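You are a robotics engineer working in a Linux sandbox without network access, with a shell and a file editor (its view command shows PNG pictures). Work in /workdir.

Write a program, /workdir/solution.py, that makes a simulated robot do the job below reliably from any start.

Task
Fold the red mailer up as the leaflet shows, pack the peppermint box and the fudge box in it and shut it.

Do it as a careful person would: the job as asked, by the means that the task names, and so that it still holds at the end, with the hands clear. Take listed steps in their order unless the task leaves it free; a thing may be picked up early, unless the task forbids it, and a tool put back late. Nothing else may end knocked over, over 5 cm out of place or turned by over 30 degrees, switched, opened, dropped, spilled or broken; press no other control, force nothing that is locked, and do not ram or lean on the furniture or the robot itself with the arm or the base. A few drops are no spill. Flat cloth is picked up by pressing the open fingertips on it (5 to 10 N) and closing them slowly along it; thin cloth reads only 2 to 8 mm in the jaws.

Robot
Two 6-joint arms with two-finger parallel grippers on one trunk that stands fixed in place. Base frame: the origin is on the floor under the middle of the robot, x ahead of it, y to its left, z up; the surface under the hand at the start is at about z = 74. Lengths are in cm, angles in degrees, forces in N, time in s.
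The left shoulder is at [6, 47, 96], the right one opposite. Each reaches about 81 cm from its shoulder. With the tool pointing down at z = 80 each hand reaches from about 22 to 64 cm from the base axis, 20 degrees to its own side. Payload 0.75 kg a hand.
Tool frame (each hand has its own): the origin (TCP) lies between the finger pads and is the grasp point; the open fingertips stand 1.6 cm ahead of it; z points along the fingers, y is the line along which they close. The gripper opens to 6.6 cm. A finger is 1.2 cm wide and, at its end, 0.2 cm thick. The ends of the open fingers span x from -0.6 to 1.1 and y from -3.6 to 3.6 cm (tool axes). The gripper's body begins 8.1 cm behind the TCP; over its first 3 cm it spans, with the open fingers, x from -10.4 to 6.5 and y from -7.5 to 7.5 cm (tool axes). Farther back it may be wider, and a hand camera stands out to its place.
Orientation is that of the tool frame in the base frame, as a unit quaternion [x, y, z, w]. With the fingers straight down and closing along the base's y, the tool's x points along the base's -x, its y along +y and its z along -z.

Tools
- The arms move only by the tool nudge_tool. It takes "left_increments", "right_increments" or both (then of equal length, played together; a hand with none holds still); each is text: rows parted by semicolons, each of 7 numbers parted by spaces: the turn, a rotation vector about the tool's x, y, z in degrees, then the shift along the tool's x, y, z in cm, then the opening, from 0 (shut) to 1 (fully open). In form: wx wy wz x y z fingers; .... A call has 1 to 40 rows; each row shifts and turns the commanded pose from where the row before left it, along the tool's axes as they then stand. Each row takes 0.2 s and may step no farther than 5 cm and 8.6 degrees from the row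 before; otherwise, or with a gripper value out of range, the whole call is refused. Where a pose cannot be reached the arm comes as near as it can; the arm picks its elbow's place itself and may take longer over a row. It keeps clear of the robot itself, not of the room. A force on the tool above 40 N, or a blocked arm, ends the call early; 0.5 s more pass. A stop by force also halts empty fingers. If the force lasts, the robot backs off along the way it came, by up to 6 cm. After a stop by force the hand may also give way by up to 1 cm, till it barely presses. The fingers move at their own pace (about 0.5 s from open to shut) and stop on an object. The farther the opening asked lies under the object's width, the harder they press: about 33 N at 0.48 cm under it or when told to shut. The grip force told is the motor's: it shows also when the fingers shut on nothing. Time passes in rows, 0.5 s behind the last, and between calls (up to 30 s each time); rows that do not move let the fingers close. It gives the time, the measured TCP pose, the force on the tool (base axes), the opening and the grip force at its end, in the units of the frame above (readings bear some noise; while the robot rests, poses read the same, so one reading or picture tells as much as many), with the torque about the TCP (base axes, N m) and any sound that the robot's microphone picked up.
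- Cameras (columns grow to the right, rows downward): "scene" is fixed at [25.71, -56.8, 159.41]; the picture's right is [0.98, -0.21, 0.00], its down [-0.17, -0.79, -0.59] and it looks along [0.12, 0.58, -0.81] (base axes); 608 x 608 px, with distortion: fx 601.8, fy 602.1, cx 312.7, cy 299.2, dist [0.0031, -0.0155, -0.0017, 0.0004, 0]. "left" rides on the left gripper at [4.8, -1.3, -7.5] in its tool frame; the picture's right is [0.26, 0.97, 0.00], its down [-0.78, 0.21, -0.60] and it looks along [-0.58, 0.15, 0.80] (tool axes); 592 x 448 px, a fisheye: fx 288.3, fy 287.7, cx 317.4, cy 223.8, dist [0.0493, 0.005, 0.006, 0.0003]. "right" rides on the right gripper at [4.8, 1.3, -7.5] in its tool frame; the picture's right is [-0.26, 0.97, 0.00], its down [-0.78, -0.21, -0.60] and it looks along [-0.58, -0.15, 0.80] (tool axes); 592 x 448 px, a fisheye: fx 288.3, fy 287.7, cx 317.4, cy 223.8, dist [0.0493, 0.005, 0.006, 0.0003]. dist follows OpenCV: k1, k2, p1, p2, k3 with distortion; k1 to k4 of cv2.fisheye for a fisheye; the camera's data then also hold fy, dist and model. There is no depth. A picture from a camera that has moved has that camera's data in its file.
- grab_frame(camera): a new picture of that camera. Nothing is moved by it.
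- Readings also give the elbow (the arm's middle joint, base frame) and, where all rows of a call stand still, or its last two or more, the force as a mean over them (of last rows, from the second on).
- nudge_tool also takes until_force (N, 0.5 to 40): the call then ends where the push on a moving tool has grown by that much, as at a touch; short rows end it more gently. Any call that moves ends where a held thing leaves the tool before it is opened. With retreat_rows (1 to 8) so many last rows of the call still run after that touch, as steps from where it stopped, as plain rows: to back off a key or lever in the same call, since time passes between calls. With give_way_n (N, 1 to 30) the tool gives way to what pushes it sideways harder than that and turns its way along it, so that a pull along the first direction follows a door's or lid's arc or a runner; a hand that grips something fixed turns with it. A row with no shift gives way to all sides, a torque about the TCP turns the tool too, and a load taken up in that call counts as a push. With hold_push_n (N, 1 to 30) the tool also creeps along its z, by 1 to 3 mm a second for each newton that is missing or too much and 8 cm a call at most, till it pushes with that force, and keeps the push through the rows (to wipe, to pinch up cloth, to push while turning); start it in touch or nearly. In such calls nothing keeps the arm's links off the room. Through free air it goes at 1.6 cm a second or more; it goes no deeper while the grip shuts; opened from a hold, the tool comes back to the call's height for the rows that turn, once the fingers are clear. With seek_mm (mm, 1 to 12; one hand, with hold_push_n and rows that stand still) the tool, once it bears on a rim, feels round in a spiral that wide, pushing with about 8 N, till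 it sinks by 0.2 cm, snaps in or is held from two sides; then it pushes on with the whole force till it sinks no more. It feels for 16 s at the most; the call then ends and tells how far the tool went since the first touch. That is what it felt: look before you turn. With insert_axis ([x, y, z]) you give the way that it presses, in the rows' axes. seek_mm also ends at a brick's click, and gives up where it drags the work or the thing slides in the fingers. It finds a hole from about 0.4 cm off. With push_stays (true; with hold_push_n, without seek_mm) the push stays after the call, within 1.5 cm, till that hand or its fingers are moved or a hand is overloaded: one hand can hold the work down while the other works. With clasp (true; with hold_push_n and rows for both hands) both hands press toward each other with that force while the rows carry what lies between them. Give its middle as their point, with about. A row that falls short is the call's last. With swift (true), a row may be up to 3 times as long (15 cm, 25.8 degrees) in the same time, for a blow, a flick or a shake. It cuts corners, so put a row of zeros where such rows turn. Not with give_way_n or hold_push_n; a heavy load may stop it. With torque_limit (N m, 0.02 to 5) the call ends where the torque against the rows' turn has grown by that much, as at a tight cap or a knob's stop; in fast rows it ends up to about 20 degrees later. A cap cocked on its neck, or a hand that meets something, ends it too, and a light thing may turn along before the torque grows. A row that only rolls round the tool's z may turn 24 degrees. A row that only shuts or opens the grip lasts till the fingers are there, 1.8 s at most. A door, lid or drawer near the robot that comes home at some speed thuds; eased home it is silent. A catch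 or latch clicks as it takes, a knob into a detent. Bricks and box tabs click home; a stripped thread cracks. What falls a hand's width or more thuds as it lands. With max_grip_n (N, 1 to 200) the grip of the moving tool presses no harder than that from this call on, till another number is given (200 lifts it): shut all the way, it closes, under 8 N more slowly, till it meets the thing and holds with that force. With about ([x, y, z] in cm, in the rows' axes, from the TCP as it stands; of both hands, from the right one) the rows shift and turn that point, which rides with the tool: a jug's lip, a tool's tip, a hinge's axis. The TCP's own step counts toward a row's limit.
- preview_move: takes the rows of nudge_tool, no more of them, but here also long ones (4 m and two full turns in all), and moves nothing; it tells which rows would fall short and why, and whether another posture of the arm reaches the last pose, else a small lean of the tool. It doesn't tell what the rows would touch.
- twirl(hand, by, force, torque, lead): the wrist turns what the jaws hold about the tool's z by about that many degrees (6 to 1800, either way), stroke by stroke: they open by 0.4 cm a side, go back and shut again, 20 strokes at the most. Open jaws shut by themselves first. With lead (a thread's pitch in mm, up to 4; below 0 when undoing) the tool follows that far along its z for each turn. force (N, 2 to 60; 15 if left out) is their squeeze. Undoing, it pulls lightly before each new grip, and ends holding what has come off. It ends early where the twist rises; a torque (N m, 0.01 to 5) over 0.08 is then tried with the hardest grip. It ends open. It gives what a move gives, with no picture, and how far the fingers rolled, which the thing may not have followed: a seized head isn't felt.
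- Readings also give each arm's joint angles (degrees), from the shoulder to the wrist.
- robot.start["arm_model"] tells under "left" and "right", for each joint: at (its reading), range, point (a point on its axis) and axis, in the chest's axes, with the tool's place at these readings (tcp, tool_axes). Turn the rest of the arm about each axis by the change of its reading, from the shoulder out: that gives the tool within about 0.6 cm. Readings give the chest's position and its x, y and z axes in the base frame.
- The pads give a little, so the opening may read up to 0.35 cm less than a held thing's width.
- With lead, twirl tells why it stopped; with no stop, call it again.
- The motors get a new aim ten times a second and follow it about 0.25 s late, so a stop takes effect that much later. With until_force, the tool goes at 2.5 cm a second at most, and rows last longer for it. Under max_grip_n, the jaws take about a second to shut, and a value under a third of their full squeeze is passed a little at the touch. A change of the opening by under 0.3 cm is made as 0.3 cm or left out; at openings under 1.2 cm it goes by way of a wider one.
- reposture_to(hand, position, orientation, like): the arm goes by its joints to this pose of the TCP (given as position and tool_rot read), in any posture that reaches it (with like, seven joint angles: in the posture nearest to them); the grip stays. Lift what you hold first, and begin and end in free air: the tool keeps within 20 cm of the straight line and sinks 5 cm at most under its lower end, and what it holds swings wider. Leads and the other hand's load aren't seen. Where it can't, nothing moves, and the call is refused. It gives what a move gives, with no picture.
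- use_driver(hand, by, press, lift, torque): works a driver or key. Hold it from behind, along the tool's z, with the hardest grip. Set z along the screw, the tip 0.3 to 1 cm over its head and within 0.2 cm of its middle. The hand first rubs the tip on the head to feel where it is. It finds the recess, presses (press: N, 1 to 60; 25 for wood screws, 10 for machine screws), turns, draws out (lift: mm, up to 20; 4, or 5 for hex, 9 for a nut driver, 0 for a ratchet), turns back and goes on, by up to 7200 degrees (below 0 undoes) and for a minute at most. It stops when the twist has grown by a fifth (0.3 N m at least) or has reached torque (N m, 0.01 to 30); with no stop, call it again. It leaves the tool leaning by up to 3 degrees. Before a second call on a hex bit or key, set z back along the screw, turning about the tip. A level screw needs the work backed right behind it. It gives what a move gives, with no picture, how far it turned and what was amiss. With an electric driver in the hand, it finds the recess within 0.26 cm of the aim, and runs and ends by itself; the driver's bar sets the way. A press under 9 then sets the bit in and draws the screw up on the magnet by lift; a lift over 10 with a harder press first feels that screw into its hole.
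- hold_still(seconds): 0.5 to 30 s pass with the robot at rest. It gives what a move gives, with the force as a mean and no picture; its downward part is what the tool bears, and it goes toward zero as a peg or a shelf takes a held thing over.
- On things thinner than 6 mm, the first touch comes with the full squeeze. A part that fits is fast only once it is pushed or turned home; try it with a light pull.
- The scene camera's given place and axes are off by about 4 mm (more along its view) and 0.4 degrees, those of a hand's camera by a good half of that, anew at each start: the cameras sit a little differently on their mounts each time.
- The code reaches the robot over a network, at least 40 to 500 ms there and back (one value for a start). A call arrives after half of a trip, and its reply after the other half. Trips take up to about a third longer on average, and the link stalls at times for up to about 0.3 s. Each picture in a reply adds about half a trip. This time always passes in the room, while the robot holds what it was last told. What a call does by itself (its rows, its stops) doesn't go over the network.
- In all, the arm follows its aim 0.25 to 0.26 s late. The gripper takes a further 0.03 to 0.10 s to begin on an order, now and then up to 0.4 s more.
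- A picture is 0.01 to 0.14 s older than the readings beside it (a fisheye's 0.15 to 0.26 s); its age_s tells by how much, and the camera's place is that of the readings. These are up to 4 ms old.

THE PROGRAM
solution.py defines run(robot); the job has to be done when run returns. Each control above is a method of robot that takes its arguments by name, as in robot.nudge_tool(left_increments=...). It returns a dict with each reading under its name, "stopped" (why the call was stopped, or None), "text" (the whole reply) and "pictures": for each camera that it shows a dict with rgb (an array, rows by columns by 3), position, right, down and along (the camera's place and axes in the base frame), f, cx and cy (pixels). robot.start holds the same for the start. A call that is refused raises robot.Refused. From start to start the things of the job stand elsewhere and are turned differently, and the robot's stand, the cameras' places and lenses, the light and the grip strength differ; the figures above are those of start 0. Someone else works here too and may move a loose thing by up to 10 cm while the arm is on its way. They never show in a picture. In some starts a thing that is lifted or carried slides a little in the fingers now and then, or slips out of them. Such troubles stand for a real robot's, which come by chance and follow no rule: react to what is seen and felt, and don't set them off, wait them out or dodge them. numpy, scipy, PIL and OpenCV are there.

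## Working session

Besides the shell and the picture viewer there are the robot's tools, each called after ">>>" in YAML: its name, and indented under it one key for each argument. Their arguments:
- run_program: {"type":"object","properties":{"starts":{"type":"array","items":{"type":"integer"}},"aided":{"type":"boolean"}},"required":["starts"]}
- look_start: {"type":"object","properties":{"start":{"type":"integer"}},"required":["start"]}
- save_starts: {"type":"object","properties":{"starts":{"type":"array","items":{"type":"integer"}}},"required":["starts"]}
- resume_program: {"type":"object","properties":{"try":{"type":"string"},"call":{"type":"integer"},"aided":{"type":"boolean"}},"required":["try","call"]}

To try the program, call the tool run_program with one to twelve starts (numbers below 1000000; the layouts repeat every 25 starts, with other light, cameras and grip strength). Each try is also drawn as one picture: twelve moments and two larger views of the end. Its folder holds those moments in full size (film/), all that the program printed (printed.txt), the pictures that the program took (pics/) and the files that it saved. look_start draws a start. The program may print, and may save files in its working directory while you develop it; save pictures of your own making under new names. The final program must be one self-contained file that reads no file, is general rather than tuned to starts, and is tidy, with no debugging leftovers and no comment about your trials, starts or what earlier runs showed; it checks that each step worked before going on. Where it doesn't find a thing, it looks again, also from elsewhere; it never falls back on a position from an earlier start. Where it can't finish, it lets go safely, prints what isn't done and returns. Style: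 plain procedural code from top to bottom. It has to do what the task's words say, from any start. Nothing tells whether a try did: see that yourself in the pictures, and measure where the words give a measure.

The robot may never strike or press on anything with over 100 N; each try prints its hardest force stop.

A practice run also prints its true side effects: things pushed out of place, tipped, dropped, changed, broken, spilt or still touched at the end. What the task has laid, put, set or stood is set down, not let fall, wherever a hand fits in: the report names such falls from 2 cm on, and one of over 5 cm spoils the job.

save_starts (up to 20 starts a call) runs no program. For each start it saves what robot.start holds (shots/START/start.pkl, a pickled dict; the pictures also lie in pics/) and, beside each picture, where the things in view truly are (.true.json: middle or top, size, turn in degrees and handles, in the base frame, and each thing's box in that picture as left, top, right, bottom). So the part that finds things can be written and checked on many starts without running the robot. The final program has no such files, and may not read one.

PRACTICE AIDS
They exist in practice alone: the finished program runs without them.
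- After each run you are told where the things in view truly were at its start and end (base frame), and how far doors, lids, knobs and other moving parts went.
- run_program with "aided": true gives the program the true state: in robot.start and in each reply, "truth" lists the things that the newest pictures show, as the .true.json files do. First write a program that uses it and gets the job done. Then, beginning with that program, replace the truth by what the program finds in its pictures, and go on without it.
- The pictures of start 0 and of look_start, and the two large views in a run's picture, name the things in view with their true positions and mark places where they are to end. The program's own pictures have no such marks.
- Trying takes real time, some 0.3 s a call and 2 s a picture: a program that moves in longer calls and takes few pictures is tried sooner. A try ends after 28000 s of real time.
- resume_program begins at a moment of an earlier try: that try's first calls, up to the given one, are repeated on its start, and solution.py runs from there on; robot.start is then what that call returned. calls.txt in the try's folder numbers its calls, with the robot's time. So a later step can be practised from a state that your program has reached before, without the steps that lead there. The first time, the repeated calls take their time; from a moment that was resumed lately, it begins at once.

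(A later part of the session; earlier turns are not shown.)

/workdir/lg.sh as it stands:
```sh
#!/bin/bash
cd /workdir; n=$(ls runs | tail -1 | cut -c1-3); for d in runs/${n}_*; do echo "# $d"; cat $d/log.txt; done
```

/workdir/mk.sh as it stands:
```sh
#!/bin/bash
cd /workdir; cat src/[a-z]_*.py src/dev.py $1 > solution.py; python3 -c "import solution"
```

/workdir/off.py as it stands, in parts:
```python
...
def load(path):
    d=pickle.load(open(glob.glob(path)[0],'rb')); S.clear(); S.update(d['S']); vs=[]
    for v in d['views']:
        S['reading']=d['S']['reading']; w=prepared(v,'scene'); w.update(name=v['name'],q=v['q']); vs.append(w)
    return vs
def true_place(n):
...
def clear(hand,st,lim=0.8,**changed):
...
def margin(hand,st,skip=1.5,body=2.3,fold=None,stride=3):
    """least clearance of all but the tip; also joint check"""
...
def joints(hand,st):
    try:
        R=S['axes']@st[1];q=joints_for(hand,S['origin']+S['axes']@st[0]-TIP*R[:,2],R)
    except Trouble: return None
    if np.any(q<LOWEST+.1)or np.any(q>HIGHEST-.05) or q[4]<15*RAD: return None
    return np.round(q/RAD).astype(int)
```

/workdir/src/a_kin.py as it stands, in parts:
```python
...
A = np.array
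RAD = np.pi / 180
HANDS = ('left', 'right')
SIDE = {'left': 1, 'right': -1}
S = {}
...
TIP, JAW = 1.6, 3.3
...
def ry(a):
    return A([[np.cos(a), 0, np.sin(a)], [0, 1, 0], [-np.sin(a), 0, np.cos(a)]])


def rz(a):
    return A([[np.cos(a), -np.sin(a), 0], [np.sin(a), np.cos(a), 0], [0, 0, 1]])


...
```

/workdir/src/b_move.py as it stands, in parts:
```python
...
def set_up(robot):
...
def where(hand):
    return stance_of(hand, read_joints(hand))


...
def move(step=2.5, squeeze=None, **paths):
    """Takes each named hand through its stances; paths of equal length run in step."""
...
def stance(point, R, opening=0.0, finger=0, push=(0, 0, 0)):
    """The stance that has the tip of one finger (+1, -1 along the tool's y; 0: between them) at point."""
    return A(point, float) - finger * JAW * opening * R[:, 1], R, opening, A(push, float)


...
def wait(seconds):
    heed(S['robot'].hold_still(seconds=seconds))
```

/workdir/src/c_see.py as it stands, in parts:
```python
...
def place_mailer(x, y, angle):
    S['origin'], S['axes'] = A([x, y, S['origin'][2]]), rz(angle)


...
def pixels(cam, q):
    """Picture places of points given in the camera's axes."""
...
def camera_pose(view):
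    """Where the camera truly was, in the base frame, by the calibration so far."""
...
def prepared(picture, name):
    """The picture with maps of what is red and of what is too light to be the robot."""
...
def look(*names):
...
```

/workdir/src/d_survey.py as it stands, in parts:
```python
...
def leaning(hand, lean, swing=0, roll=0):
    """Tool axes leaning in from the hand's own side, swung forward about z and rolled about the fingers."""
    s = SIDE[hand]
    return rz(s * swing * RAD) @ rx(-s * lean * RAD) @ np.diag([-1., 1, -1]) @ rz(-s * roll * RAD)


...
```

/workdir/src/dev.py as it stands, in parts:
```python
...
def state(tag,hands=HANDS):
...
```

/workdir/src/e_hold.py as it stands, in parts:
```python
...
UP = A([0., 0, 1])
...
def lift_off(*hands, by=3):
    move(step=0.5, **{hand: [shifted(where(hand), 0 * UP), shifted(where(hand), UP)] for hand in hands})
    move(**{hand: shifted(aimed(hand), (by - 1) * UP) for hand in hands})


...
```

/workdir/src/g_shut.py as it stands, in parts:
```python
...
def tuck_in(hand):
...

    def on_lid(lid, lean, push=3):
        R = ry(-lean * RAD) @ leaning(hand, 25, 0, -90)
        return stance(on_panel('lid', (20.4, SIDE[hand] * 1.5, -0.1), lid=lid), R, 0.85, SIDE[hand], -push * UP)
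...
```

View /tmp/a.png

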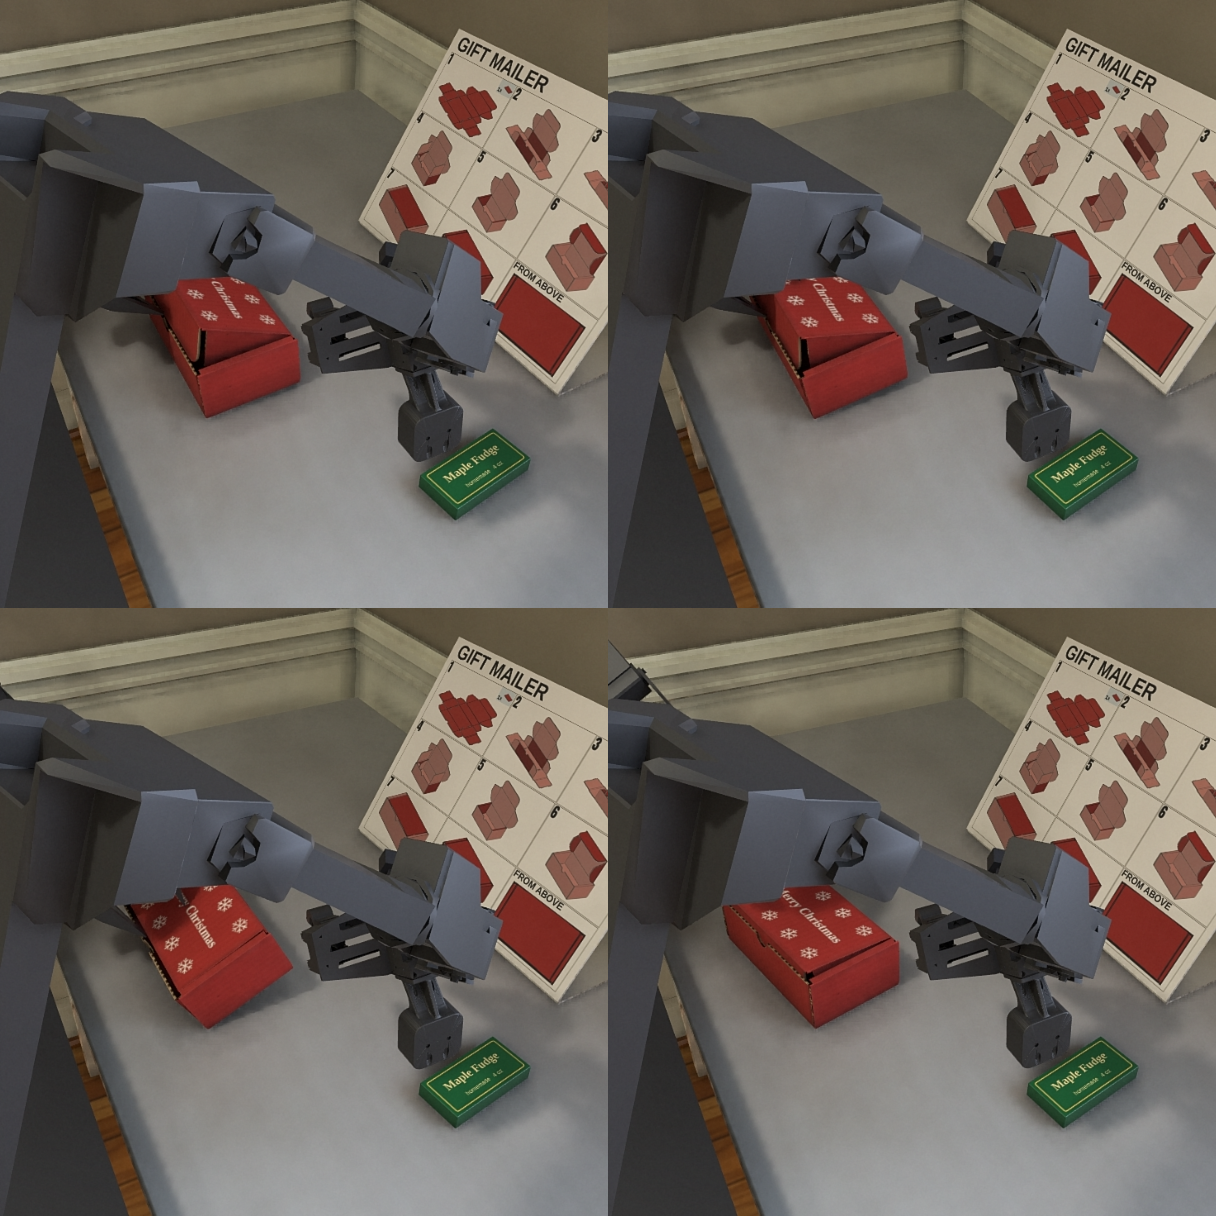

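```bash
cd /workdir && for d in runs/044_start0 runs/044_start7 runs/018_start13 runs/018_start18 runs/018_start22; do echo $d; ls -l --time-style=full-iso $d/ck_* $d/solution.py $d/calls.txt 2>/dev/null | awk '{print $7,$9}' | sort | cut -c1-9,19-; done; grep -h "done" runs/0{44,45,51,52,56,57,58,59}_start7/log.txt | cut -c1-40
```

```text
runs/044_start0
00:00:00. runs/044_start0/calls.txt
07:17:18. runs/044_start0/solution.py
07:17:49. runs/044_start0/ck_46.6.pkl
07:18:11. runs/044_start0/ck_83.2.pkl
07:18:55. runs/044_start0/ck_156.1.pkl
07:19:42. runs/044_start0/ck_233.4.pkl
07:20:41. runs/044_start0/ck_316.7.pkl
07:21:27. runs/044_start0/ck_384.8.pkl
07:21:52. runs/044_start0/ck_415.8.pkl
07:22:18. runs/044_start0/ck_444.5.pkl
07:22:55. runs/044_start0/ck_492.9.pkl
07:23:37. runs/044_start0/ck_542.8.pkl
runs/044_start7
00:00:00. runs/044_start7/calls.txt
07:17:20. runs/044_start7/solution.py
07:17:49. runs/044_start7/ck_43.7.pkl
07:18:13. runs/044_start7/ck_81.1.pkl
07:18:56. runs/044_start7/ck_152.3.pkl
07:19:42. runs/044_start7/ck_229.3.pkl
07:20:40. runs/044_start7/ck_312.4.pkl
07:21:26. runs/044_start7/ck_380.5.pkl
07:21:51. runs/044_start7/ck_410.5.pkl
07:22:16. runs/044_start7/ck_439.1.pkl
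07:22:51. runs/044_start7/ck_487.1.pkl
07:23:30. runs/044_start7/ck_534.7.pkl
runs/018_start13
00:00:00. runs/018_start13/calls.txt
05:22:48. runs/018_start13/solution.py
05:23:14. runs/018_start13/ck_23.3.pkl
05:23:28. runs/018_start13/ck_41.1.pkl
runs/018_start18
00:00:00. runs/018_start18/calls.txt
05:22:48. runs/018_start18/solution.py
05:23:14. runs/018_start18/ck_22.5.pkl
05:23:25. runs/018_start18/ck_37.8.pkl
runs/018_start22
00:00:00. runs/018_start22/calls.txt
05:22:47. runs/018_start22/solution.py
05:23:15. runs/018_start22/ck_33.0.pkl
05:23:31. runs/018_start22/ck_55.1.pkl
== survey done, call 31, t=44 M(0.0,-0.1
== first_drag done, call 54, t=81 M(0.1,
== ear1 done, call 84, t=152 M(0.3,-0.5,
== ear2 done, call 114, t=229 M(0.6,-0.4
== back1 done, call 143, t=312 M(1.8,-0.
== front1 done, call 163, t=380 M(0.2,0.
== back2 done, call 180, t=410 M(-0.0,0.
== ear3 done, call 194, t=439 M(2.6,1.0,
== side1 done, call 219, t=487 M(2.5,1.1
== lock1 done, call 257, t=535 M(2.4,1.1
== front1 done, call 167, t=388 M(-0.1,-
== ear3 done, call 180, t=410 M(-0.5,-0.
== back2 done, call 194, t=437 M(0.0,-0.
== side1 done, call 225, t=490 M(-0.1,-0
== lock1 done, call 263, t=537 M(-0.2,-0
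== roll1 done, call 237, t=518 M(-0.1,-0
== square done, call 260, t=554 M(-0.3,-
== seat1 done, call 288, t=588 M(-0.2,-0
== seat1 done, call 288, t=589 M(-0.3,-0
== ear4 done, call 314, t=633 M(-0.2,0.0
== side2 done, call 341, t=680 M(-0.0,0.
== roll2 done, call 353, t=708 M(0.1,-0.
== seat2 done, call 379, t=742 M(0.1,0.1
== roll2 done, call 352, t=704 M(-0.0,0.
== close2 done, call 372, t=726 M(0.1,-0
== close2 done, call 371, t=724 M(0.3,-0
== seat2 done, call 402, t=761 M(0.4,-0.
== hold3 done, call 416, t=786 M(0.3,0.1
== flap done, call 441, t=848 M(0.3,-0.2
== wing1 done, call 459, t=881 M(0.1,-0.
== wing2 done, call 486, t=935 M(0.1,-0.
== free done, call 493, t=947 M(0.1,-0.1
== tuck done, call 537, t=1031 M(-1.4,0.
```

```bash
cd /workdir && python3 - <<'E'
import re
s=open('src/g_shut.py').read()
i=s.index("    def on_lid(lid, lean, push=3):")
s=s[:i]+'''    point, R = where(hand)[:2]
    gap = S['reading'][hand + '_width']
    rear = point + SIDE[hand] * gap / 2 * R[:, 1]
    S['arm'][hand]['opening'] = gap / (2 * JAW)

    def on_lid(point, lean, opening=0.8, push=2):
        return stance(point, ry(-lean * RAD) @ leaning(hand, 25, 0, -90), opening, SIDE[hand], -push * UP)
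    move(step=0.3, squeeze=200, **{hand: [on_lid(rear, 34, 0.58), on_lid(rear, 22, 0.7), on_lid(rear, 10)]})
    look('scene'); state('opened')
    for z, push in ((8.5, 2), (7.5, 2), (6.7, 2), (6.5, 8)):
        move(step=0.2, **{hand: on_lid([*rear[:2], z], 10, push=push)})
        look('scene'); state('pressed')
    wait(3)
    lift_off(hand, by=3)
    look('scene'); state('off')
    wait(20)
    look('scene'); state('later')
    for z, push in ((7.5, 0), (6.7, 2), (6.5, 14)):
        move(step=0.2, **{hand: on_lid([*rear[:2], z], 10, push=push)})
    look('scene'); state('pressed')
    wait(30)
    lift_off(hand, by=8)
    look('scene'); state('off')
    wait(30)
    look('scene'); state('later')
'''
open('src/g_shut.py','w').write(s)
E
./mk.sh exp.py && python3 - <<'E'
from off import *
load('runs/059_start7/v_check_945.pkl')
for lean,o,z,L in ((34,.58,9.47,70),(22,.7,9.47,70),(10,.8,9.47,70),(10,.8,6.7,90)):
    st=stance([-3,1.5,z], ry(-lean * RAD) @ leaning('left', 25, 0, -90), o, 1)
    print(lean,clear('left',st,lid=L,flap=100 if L<80 else 90))
E
```

```text
34 L -0.1(f+1 d1.5); T 0.6(f+1 d2.5); q[67, 27, 109, -71, 19, 34]
22 L -0.1(f+1 d1.0); q[63, 26, 105, -22, 18, -12]
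10 L -0.1(f+1 d1.0); q[59, 26, 100, 10, 27, -41]
10 L -0.1(f+1 d0.2); q[59, 30, 101, 12, 23, -43]
```

>>> resume_program:
  try: "059_start7"
  call: 493
  aided: true

```text
start 7: the program ran to its end; ended at 1109 s after 57 calls; force stops 0; side effects: none; picture: runs/060_start7/film.png
truly, at the start (base frame, cm): red mailer middle [35.3, -4.2, 74.1], turned -81.0 degrees; peppermint box middle [45.3, 26.8, 74.8], turned -57.0 degrees; red mailer inside top [35.7, -4.2, 74.3], turned -81.0 degrees; fudge box middle [53.4, -30.3, 74.9], turned 10.0 degrees; red mailer right wall top middle [38.0, -20.5, 74.1], turned to 0.0 degrees (shut 90.0, open 0.0); red mailer right inner wall middle [38.6, -23.9, 74.1], turned to 0.0 degrees (shut 90.0, open 0.0); red mailer right outer wall middle [37.4, -17.1, 74.1], turned to -0.0 degrees (shut 90.0, open 0.0); red mailer right front ear middle [28.7, -17.5, 74.1], turned to -0.0 degrees (shut 90.0, open 0.0); red mailer right back ear middle [45.8, -14.7, 74.1], turned to 0.0 degrees (shut 90.0, open 0.0); red mailer left front ear middle [24.8, 6.2, 74.1], turned to -0.0 degrees (shut 90.0, open 0.0); red mailer left wall top middle [32.6, 12.0, 74.1], turned to 0.0 degrees (shut 90.0, open 0.0); red mailer left outer wall middle [33.2, 8.6, 74.1], turned to -0.0 degrees (shut 90.0, open 0.0); red mailer left inner wall middle [32.0, 15.4, 74.1], turned to 0.0 degrees (shut 90.0, open 0.0); red mailer front wall middle [26.6, -5.7, 74.1], turned to 0.0 degrees (shut 90.0, open 0.0); red mailer left back ear middle [41.9, 9.0, 74.1], turned to 0.0 degrees (shut 90.0, open 0.0); red mailer back wall middle [44.0, -2.8, 74.1], turned to -0.0 degrees (shut 90.0, open 0.0)
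truly, at the end (base frame, cm): red mailer middle [37.6, -0.3, 74.1], turned -89.0 degrees; peppermint box middle [45.3, 26.8, 74.8], turned -57.0 degrees; red mailer inside top [38.0, -0.3, 74.3], turned -89.0 degrees; fudge box middle [53.4, -30.3, 74.9], turned 10.0 degrees; red mailer lid middle [37.6, -0.3, 80.3], turned to 90.8 degrees (shut 90.0, open 0.0); red mailer tuck flap middle [32.2, -0.4, 77.3], turned to 88.8 degrees (shut 90.0, open 0.0); red mailer front wall middle [31.9, -0.4, 77.3], turned to 89.4 degrees (shut 90.0, open 0.0); red mailer left wall top middle [37.3, 9.2, 80.4], turned to 92.5 degrees (shut 90.0, open 0.0); red mailer left lid wing middle [37.4, 8.0, 78.0], turned to 100.7 degrees (shut 90.0, open 0.0); red mailer right wall top middle [37.8, -9.8, 80.5], turned to 79.9 degrees (shut 90.0, open 0.0); red mailer left inner wall middle [37.3, 8.9, 77.3], turned to 86.9 degrees (shut 90.0, open 0.0); red mailer left outer wall middle [37.3, 9.6, 77.3], turned to 89.6 degrees (shut 90.0, open 0.0); red mailer right lid wing middle [37.9, -8.5, 78.0], turned to 101.0 degrees (shut 90.0, open 0.0); red mailer back wall middle [43.2, -0.1, 77.3], turned to 90.9 degrees (shut 90.0, open 0.0); red mailer right back ear middle [40.9, -9.7, 77.1], turned to 89.5 degrees (shut 90.0, open 0.0); red mailer right front ear middle [34.7, -9.9, 77.2], turned to 89.7 degrees (shut 90.0, open 0.0)
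truly, parts that move: red mailer right wall top turns from 90 (shut) to 0 (open) degrees: 0 at the start, 0 to 80 on the way, 79.9 at the end; red mailer right inner wall turns from 90 (shut) to 0 (open) degrees: 0 at the start, 0 to 99.3 on the way, 99.3 at the end; red mailer right outer wall turns from 90 (shut) to 0 (open) degrees: -0 at the start, -0 to 89.7 on the way, 89.7 at the end; red mailer right front ear turns from 90 (shut) to 0 (open) degrees: -0 at the start, -0 to 89.7 on the way, 89.7 at the end; red mailer right back ear turns from 90 (shut) to 0 (open) degrees: 0 at the start, 0 to 89.5 on the way, 89.5 at the end; red mailer left front ear turns from 90 (shut) to 0 (open) degrees: -0 at the start, -0 to -0 on the way, -0 at the end; red mailer left wall top turns from 90 (shut) to 0 (open) degrees: 0 at the start, 0 to 93.7 on the way, 92.5 at the end; red mailer left outer wall turns from 90 (shut) to 0 (open) degrees: -0 at the start, -0 to 89.6 on the way, 89.6 at the end
```

```bash
cd /workdir && ./lg.sh | cut -c1-110
```

```text
# runs/060_start7
from 059_start7/ck_946.6.pkl 0.03
on flap M(0.1,-0.2,0.1,y-0,t0) B=90 F=90 L=5 T=109 lw=101 rw=101 |l 3.9,1.6,16.0 e-0.0,0.1,-0.0 f24 |r 7.4,-17
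squeezed M(0.1,-0.2,0.2,y-0,t0) B=91 F=90 L=7 T=115 lw=101 rw=101 |l 2.8,1.7,15.4 e-0.1,0.2,-0.0 f8 w3.59 |r 7
swung M(0.1,-0.2,0.2,y-0,t0) B=91 F=90 L=27 T=115 lw=101 rw=101 |l -0.0,1.7,14.0 e-0.0,0.2,0.1 f18 w3.54 |r 7.
swung M(0.2,-0.2,0.2,y-0,t0) B=91 F=90 L=48 T=115 lw=101 rw=101 |l -2.3,1.6,11.6 e-0.1,0.1,0.1 f15 w3.46 |r 7.
swung M(0.6,-0.1,0.2,y1,t0) B=91 F=90 L=62 T=115 lw=101 rw=101 |l -2.9,1.7,9.7 e0.0,0.2,-0.4 f4 w3.12 |r 7.4,-
swung M(0.8,-0.2,0.1,y1,t0) B=91 F=90 L=72 T=115 lw=101 rw=101 |l -3.4,1.7,8.4 e0.1,0.2,-0.3 f6 w2.81 |r 7.3,-
opened M(0.5,0.1,0.1,y2,t0) B=91 F=90 L=74 T=102 lw=101 rw=101 |l -5.0,1.7,8.8 e-0.0,0.1,-0.1 f12 |r 7.3,-17.6
pressed M(0.5,0.2,0.1,y2,t0) B=91 F=90 L=79 T=99 lw=101 rw=101 |l -4.9,1.7,8.0 e0.0,0.0,-0.0 f7 |r 7.3,-17.6,1
pressed M(0.5,0.2,0.1,y2,t0) B=91 F=90 L=87 T=93 lw=101 rw=101 |l -5.0,1.8,6.9 e-0.0,0.1,-0.2 f8 |r 7.3,-17.6,
pressed M(0.5,0.1,0.1,y2,t0) B=91 F=89 L=92 T=88 lw=101 rw=101 |l -4.9,1.7,6.2 e0.0,0.0,-0.0 f10 |r 7.4,-17.6,
pressed M(0.6,0.1,0.1,y2,t0) B=91 F=89 L=92 T=88 lw=101 rw=101 |l -5.0,1.7,6.2 e0.0,0.0,0.1 f16 |r 7.4,-17.6,1
off M(0.6,0.1,0.1,y1,t0) B=91 F=89 L=90 T=89 lw=101 rw=101 |l -5.0,1.7,9.1 e-0.0,0.0,-0.0 f8 |r 7.4,-17.6,16.6
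later M(0.6,0.1,0.1,y1,t0) B=91 F=89 L=90 T=89 lw=101 rw=101 |l -4.8,1.5,9.9 e0.2,-0.2,0.7 f7 |r 7.4,-17.7,16.
pressed M(0.6,0.1,0.1,y1,t0) B=91 F=89 L=91 T=88 lw=101 rw=101 |l -4.9,1.8,6.2 e0.0,0.1,0.1 f20 |r 7.4,-17.7,1
off M(0.7,-0.0,0.1,y1,t0) B=91 F=89 L=91 T=89 lw=101 rw=101 |l -4.9,1.9,14.2 e0.0,0.1,0.1 f9 |r 7.4,-17.6,16.7
later M(0.7,-0.0,0.1,y1,t0) B=91 F=89 L=91 T=89 lw=101 rw=101 |l -4.8,1.6,15.1 e0.1,-0.1,1.0 f5 |r 7.4,-17.6,1
== tuck done, call 550, t=1108 M(0.7,-0.0,0.1,y1,t0) B=91 F=89 L=91 T=89 lw=101 rw=101 |l -4.8,1.6,15.2 e0.1,-
```

```bash
cd /workdir; python3 - <<'E'
from off import *
import pickle
tiles=[]
for n in range(25):
    st=pickle.load(open(f'shots/{n}/start.pkl','rb'))
    T={}
    for c in ('scene','left','right'):
        for t in json.load(open(f'shots/{n}/pics/000_{c}.true.json'))['things']: T[t['name']]=t
    s=''
    for k in ('peppermint box','fudge box'):
        s+=' %s %s'%(k[0],(T[k]['centre'][:2],T[k]['yaw']) if k in T else None)
    print(n,np.round(true_place(n)/[1,1,RAD]),s,[k for k in T if 'mailer' not in k and 'box' not in k])
    im=cv2.resize(st['pictures']['scene']['rgb'][...,::-1],(304,304),interpolation=cv2.INTER_AREA); tiles.append(im)
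cv2.imwrite('/tmp/a.png',np.vstack([np.hstack(tiles[i*5:i*5+5]) for i in range(5)]))
E
```

```text
0 [32. -3. -8.]  p ([57.1, 24.1], 10.0) f ([39.4, -33.9], 30.0) []
1 [ 31.  -5. -18.]  p ([52.7, 33.0], 54.0) f ([49.6, -28.3], -165.0) []
2 [32. -0.  8.]  p ([49.8, 35.8], 2.0) f ([32.8, -33.4], -76.0) []
3 [34.  1. 24.]  p ([46.4, 27.3], 42.0) f ([35.1, -32.0], -132.0) []
4 [31. -7. 31.]  p ([33.6, 28.5], 134.0) f ([25.6, -47.7], -54.0) []
5 [32. -2. 30.]  p ([39.0, 27.7], 39.0) f ([33.1, -41.6], -71.0) []
6 [36.  6. -9.]  p ([55.4, 28.0], 163.0) f ([46.2, -30.6], 29.0) []
7 [35. -4.  9.]  p ([45.3, 26.8], -57.0) f ([53.4, -30.3], 10.0) []
8 [33. -7. -3.]  p ([28.7, 28.8], -50.0) f ([24.2, -44.9], -22.0) []
9 [32.  7.  7.]  p ([38.8, 36.2], 104.0) f ([29.4, -35.4], -71.0) []
10 [33. -2. -8.]  p ([40.9, 43.0], -106.0) f ([30.5, -36.5], 171.0) []
11 [36. -3.  6.]  p ([37.0, 24.2], -179.0) f ([53.1, -33.5], 152.0) []
12 [30. -3. -9.]  p ([48.9, 26.4], 149.0) f ([39.5, -31.3], 167.0) []
13 [30.  8. 39.]  p ([34.8, 46.8], -135.0) f ([29.4, -29.9], -11.0) []
14 [ 31. -10.  -6.]  p ([42.7, 34.6], -171.0) f ([36.5, -45.9], -171.0) []
15 [36. -8. 21.]  p ([45.2, 34.8], -130.0) f ([52.9, -36.2], 13.0) []
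16 [ 32.  -5. -28.]  p ([49.8, 25.4], 111.0) f ([46.8, -32.9], -81.0) []
17 [ 32.  -6. -20.]  p ([37.2, 38.3], 143.0) f ([34.6, -39.0], 150.0) []
18 [27.  2. 24.]  p ([47.8, 40.5], 7.0) f ([52.3, -30.0], 149.0) []
19 [ 32.   7. -19.]  p ([38.3, 47.4], -6.0) f ([43.9, -38.4], 65.0) []
20 [29. -5. 15.]  p ([33.4, 33.4], 53.0) f ([29.1, -46.6], 76.0) []
21 [ 34.  -4. -18.]  p ([50.7, 25.3], -5.0) f ([41.9, -41.0], 161.0) []
22 [ 37.   2. -34.]  p ([44.7, 35.5], 37.0) f ([35.9, -36.9], -146.0) []
23 [ 36.  -4. -31.]  p ([49.6, 34.3], -177.0) f ([51.7, -36.4], -45.0) []
24 [34. -6. 24.]  p ([28.9, 25.2], 26.0) f ([39.6, -42.0], -126.0) []
```

View /tmp/a.png

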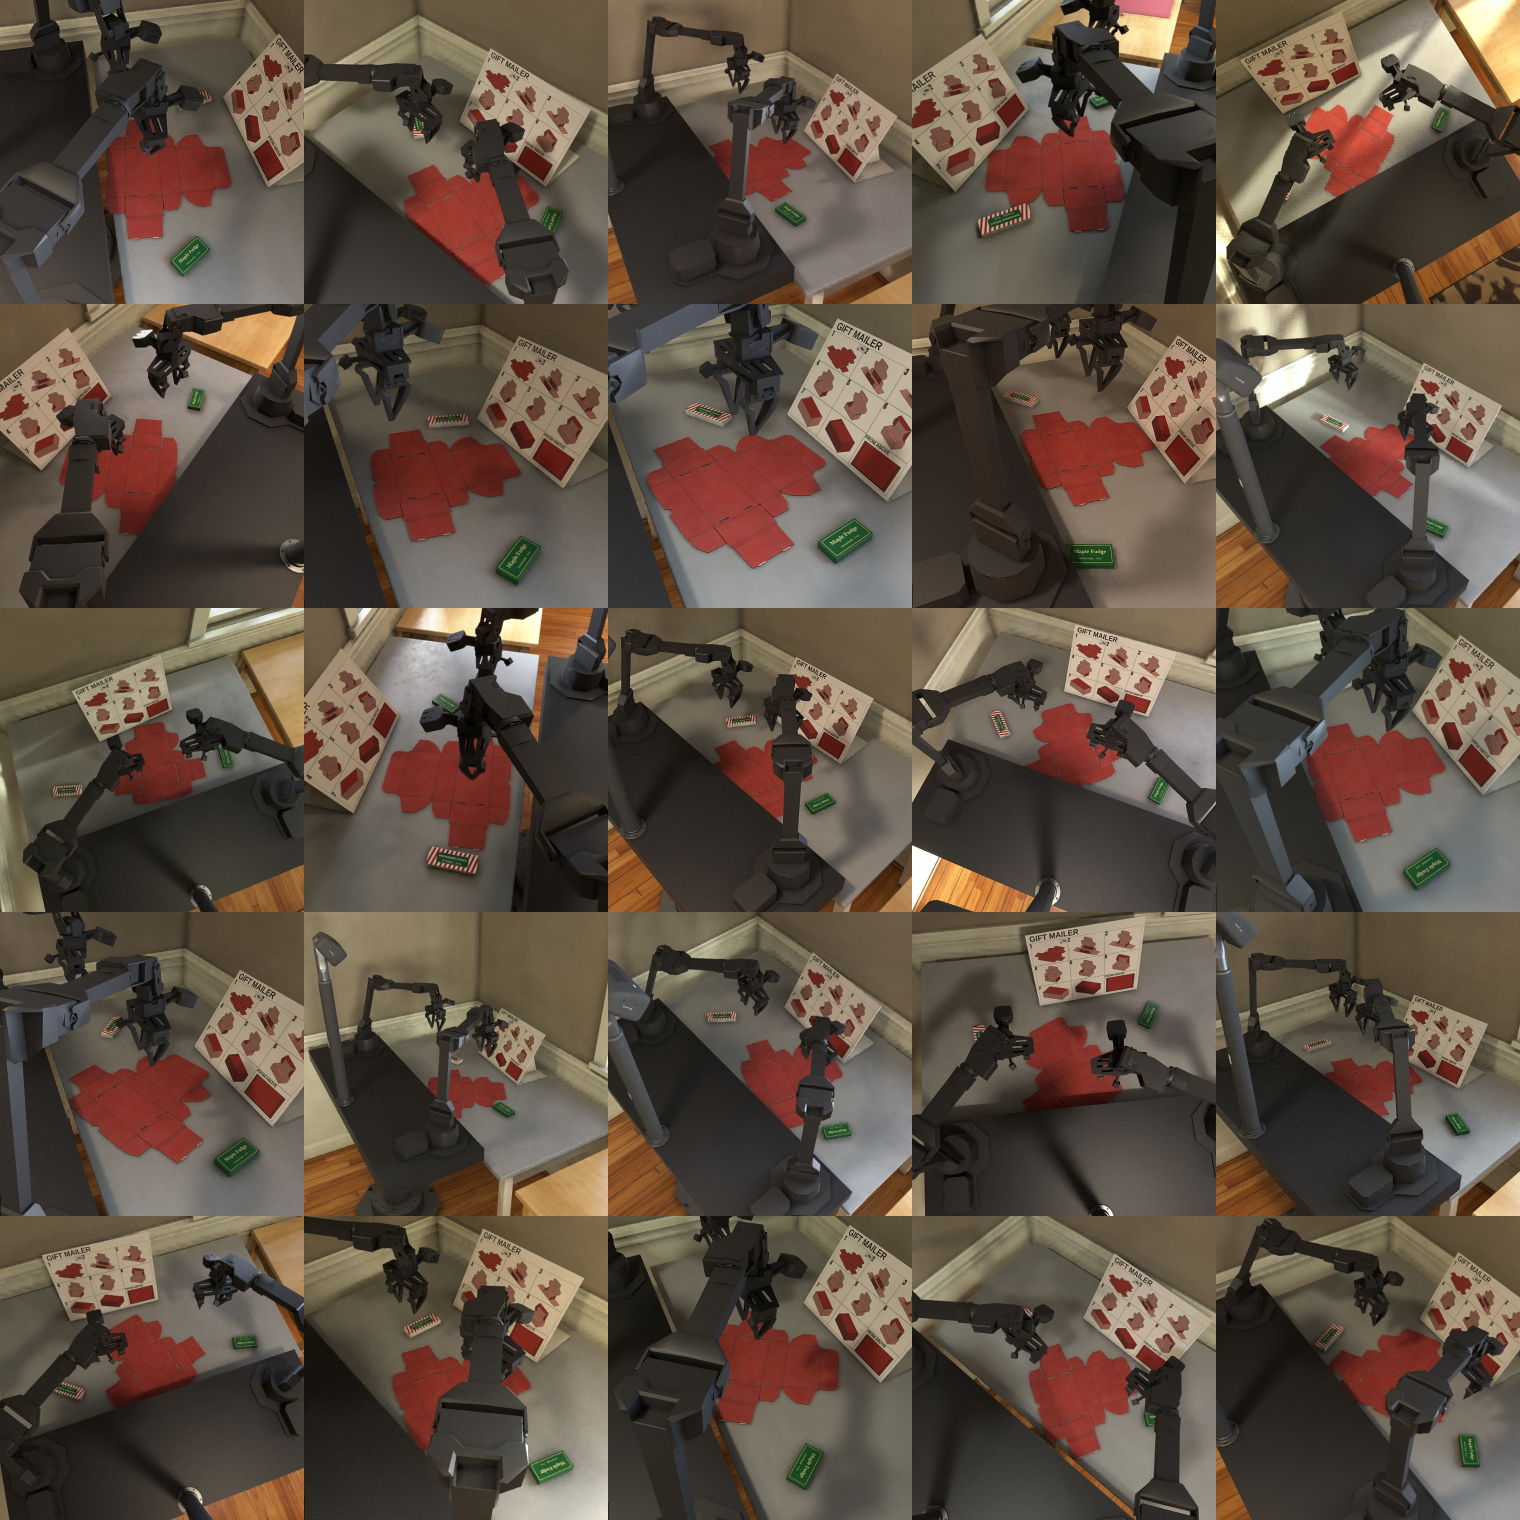

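```bash
cd /workdir && python3 - <<'E'
from off import *
import pickle
c=[]
for n in range(25):
    st=pickle.load(open(f'shots/{n}/start.pkl','rb'))
    for cam in ('scene','left','right'):
        for t in json.load(open(f'shots/{n}/pics/000_{cam}.true.json'))['things']:
            if t['name'].endswith(' box'):
                b=[v for k,v in t.items() if 'box' in k][0]; c.append((t['name'],(b[2]-b[0])*(b[3]-b[1]),n,cam,b))
rows=[]
for name in ('peppermint box','fudge box'):
  for cams in (('scene',),('left','right')):
    L=sorted([x for x in c if x[0]==name and x[3] in cams],key=lambda x:-x[1])[:6]; r=[]
    for _,_,n,cam,b in L:
        im=pickle.load(open(f'shots/{n}/start.pkl','rb'))['pictures'][cam]['rgb'][...,::-1]
        m=(int((b[0]+b[2])/2),int((b[1]+b[3])/2)); p=cv2.getRectSubPix(np.ascontiguousarray(im),(130,130),m); r.append(cv2.resize(p,(240,240),interpolation=cv2.INTER_CUBIC))
    print(name,[(x[2],x[3]) for x in L]); rows.append(np.hstack(r))
cv2.imwrite('/tmp/a.png',np.vstack(rows))
E
```

```text
Traceback (most recent call last):
  File "<stdin>", line 9, in <module>
IndexError: list index out of range
```

View /tmp/a.png

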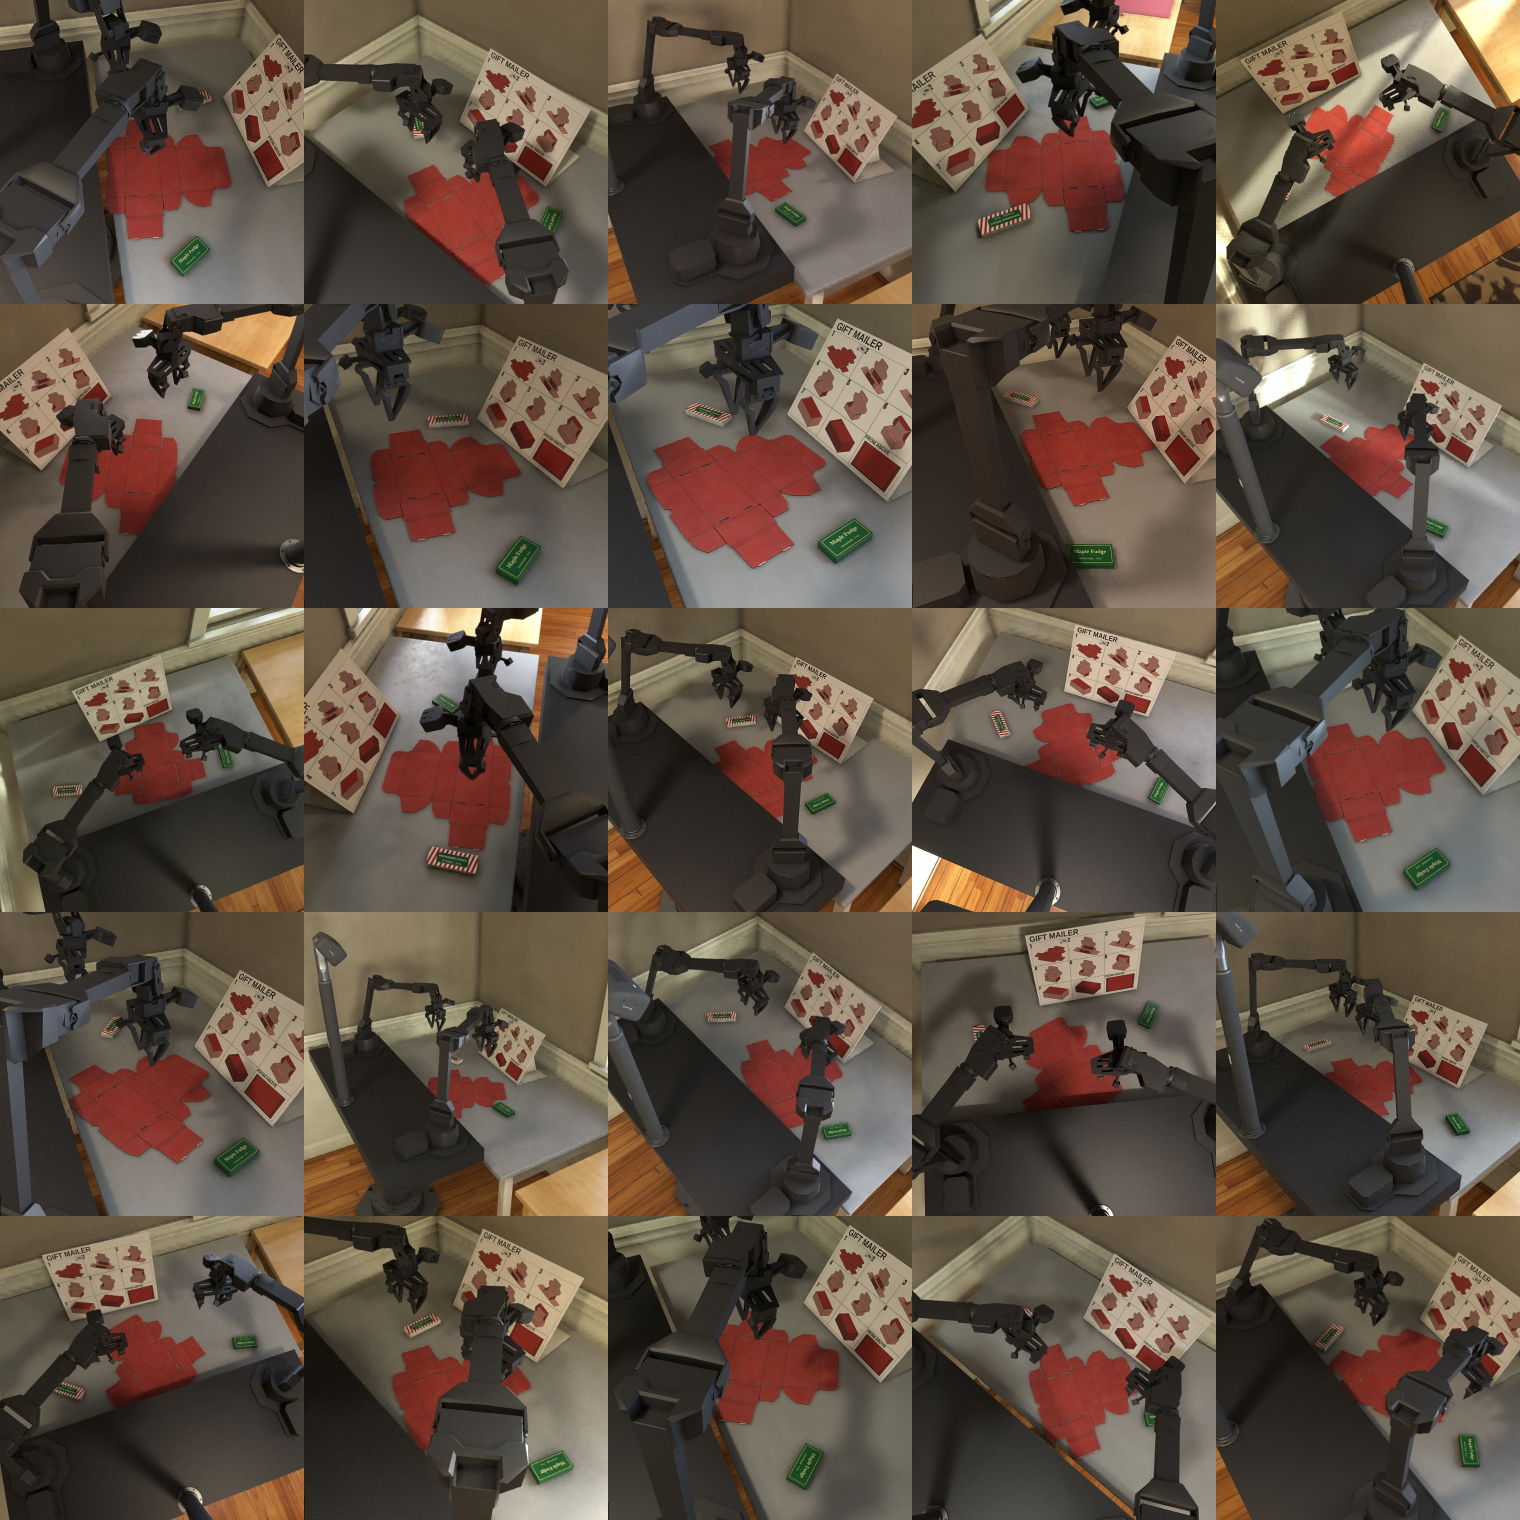

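```bash
cd /workdir && python3 - <<'E'
from off import *
import pickle
class R: pass
rows=[]
for name,h,L in (('peppermint box',1.7,((3,'scene'),(11,'scene'),(21,'scene'),(24,'left'),(11,'left'),(7,'left'))),('fudge box',1.8,((0,'scene'),(14,'scene'),(22,'scene'),(3,'right'),(13,'right'),(12,'right')))):
  r=[]
  for n,cam in L:
    R.start=pickle.load(open(f'shots/{n}/start.pkl','rb')); set_up(R)
    T={}
    for c in ('scene','left','right'):
        for t in json.load(open(f'shots/{n}/pics/000_{c}.true.json'))['things']: T[t['name']]=t
    t=T[name]; v=prepared(R.start['pictures'][cam],cam); p,Rr=camera_pose(v)
    X,Y=np.meshgrid(np.arange(-9,9,.04),np.arange(-5,5,.04)); P=np.stack([X,-Y,0*X],-1)@rz(t['yaw']*RAD).T+[*t['centre'][:2],74+h]
    uv=pixels(v,(P-p)@Rr).astype(np.float32); r.append(cv2.remap(v['rgb'][...,::-1].copy(),uv[...,0],uv[...,1],cv2.INTER_CUBIC))
  rows+=[np.hstack(r[:3]),np.hstack(r[3:])]
cv2.imwrite('/tmp/a.png',np.vstack(rows))
E
```

```text
(no output)
```

View /tmp/a.png

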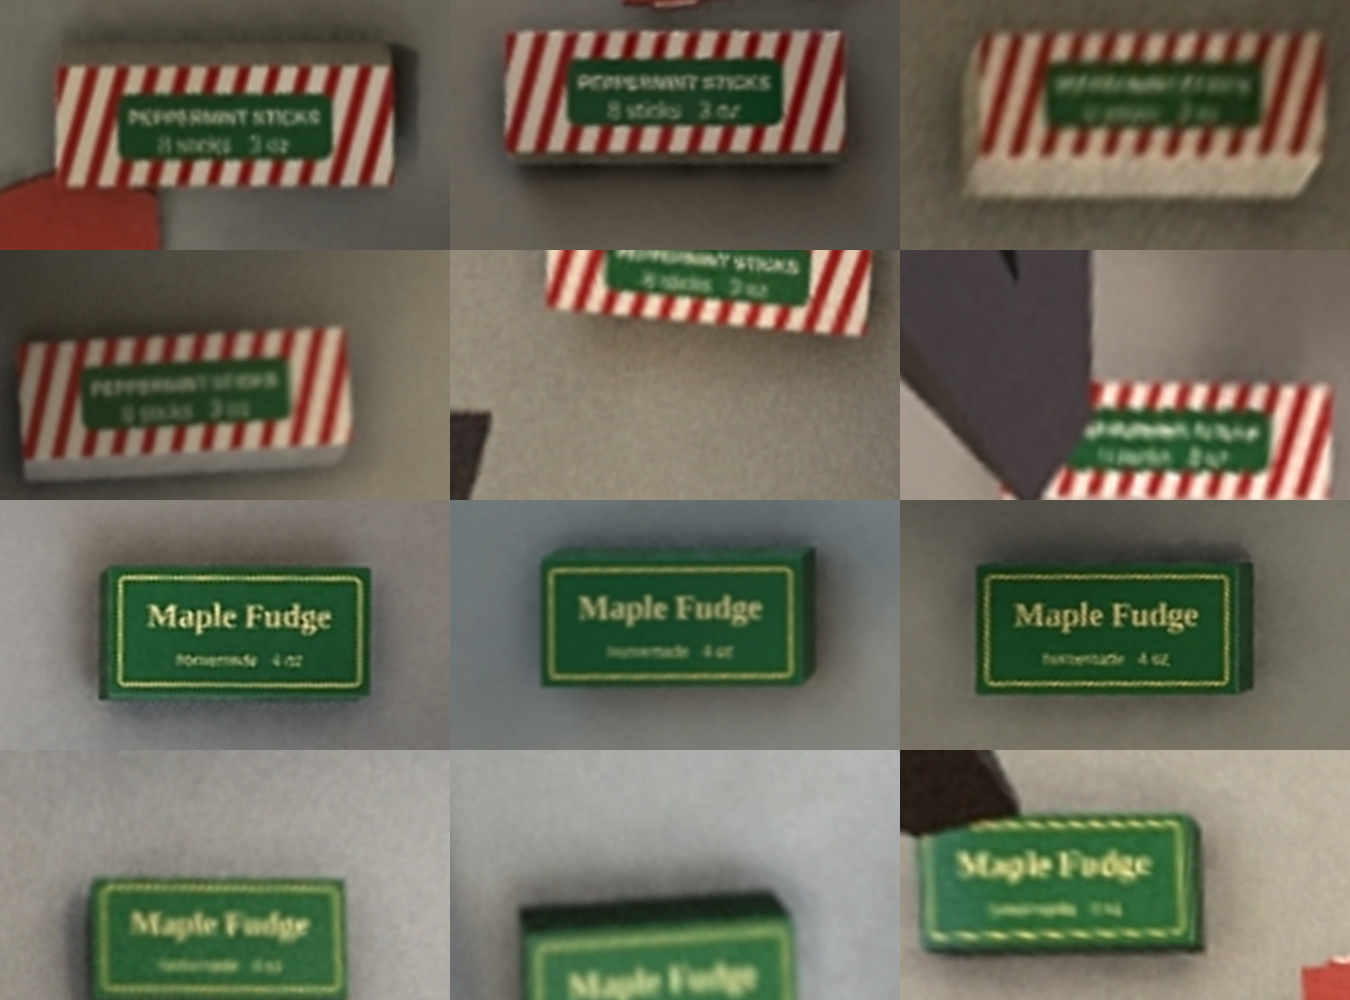

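```bash
cd /workdir && python3 - <<'E'
from off import *
load('runs/059_start7/v_check_945.pkl')
S['fold'].update({'flap':0,'left wing':0,'right wing':0,'front':90,'back':90,'lid':0})
place_mailer(39,0,0)
for hand,W,zs in (('left',4.8,(2.1,2.7)),('right',5.2,(3.9,4.4))):
  for z in zs:
    for lam in (14,18,22,26):
      best=[]
      for u in np.arange(-0.5,3,0.1):
        Rb=ry(-lam*RAD)@rz(90*RAD); st=stance(A([u,0,z])+Rb@[0,0,-.3],Rb@np.diag([-1.,1,-1]),(W+.4)/6.6)
        best.append((margin(hand,st,skip=0,body=0,stride=1),u,st))
      m,u,st=max(best,key=lambda b:b[0]); print(hand,z,lam,'%.2f u=%.1f'%(m,u),clear(hand,st,lim=.5)[:110])
for hand in HANDS:
  for f in (90,-90):
    Rb=ry(-22*RAD)@rz(f*RAD)
    print(hand,f,[joints(hand,stance(p,Rb@np.diag([-1.,1,-1]))) for p in ((2,0,2.4),(1,0,10))])
E
```

```text
left 2.1 14 -0.08 u=0.4 F -0.1(f+1 d6.0); L 0.1(rail d9.7); q[59, 53, 62, -14, 59, 156]
left 2.1 18 0.02 u=1.2 F 0.0(f+1 d6.5); L 0.1(rail d9.7); q[60, 53, 63, -19, 56, 159]
left 2.1 22 0.17 u=1.9 floor 0.5(f+1 d0.0); F 0.2(f+1 d7.2); L 0.2(rail d9.7); q[60, 53, 65, -24, 54, 163]
left 2.1 26 0.27 u=2.5 floor 0.3(f+1 d0.0); F 0.3(f+1 d7.8); B 0.3(f-1 d0.2); L 0.4(rail d9.7); q[61, 52, 66, -29, 52, 167]
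left 2.7 14 -0.00 u=0.5 F 0.0(f+1 d5.5); L -0.0(rail d9.7); q[59, 53, 61, -14, 60, 155]
left 2.7 18 0.13 u=1.1 F 0.1(f+1 d6.0); L 0.2(rail d9.7); q[60, 52, 63, -19, 57, 159]
left 2.7 22 0.27 u=1.8 F 0.4(f+1 d6.5); L 0.3(rail d9.7); q[60, 52, 65, -24, 54, 163]
left 2.7 26 0.45 u=2.4 F 0.5(f+1 d7.2); B 0.4(f-1 d0.2); L 0.5(rail d9.7); q[61, 52, 66, -29, 52, 167]
right 3.9 14 0.22 u=0.2 F 0.2(f+1 d4.2); L 0.3(rail d9.7); q[59, 51, 62, -14, 61, -25]
right 3.9 18 0.37 u=0.9 F 0.4(f+1 d5.0); L 0.4(rail d9.7); q[60, 51, 64, -18, 58, -21]
right 3.9 22 0.44 u=1.6 F 0.4(f+1 d5.5); L 0.5(rail d9.7); q[60, 50, 65, -23, 56, -18]
right 3.9 26 0.50 u=2.1 q[61, 50, 67, -29, 53, -13]
right 4.4 14 0.40 u=0.1 F 0.4(f+1 d3.8); L 0.4(rail d9.7); q[59, 50, 62, -14, 61, -25]
right 4.4 18 0.55 u=0.7 q[60, 50, 64, -18, 58, -21]
right 4.4 22 0.65 u=1.4 q[61, 50, 65, -23, 56, -18]
right 4.4 26 0.63 u=2.0 q[61, 50, 67, -28, 54, -14]
left 90 [array([ 60,  52,  65, -24,  55, 162]), array([ 61,  44,  64, -22,  62, 160])]
left -90 [array([ 60,  52,  65, -24,  55, -18]), array([ 61,  44,  64, -22,  62, -20])]
right 90 [array([ 60,  52,  65, -24,  55, -18]), array([ 61,  44,  64, -22,  62, -20])]
right -90 [array([ 60,  52,  65, -24,  55, 162]), array([ 61,  44,  64, -22,  62, 160])]
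```

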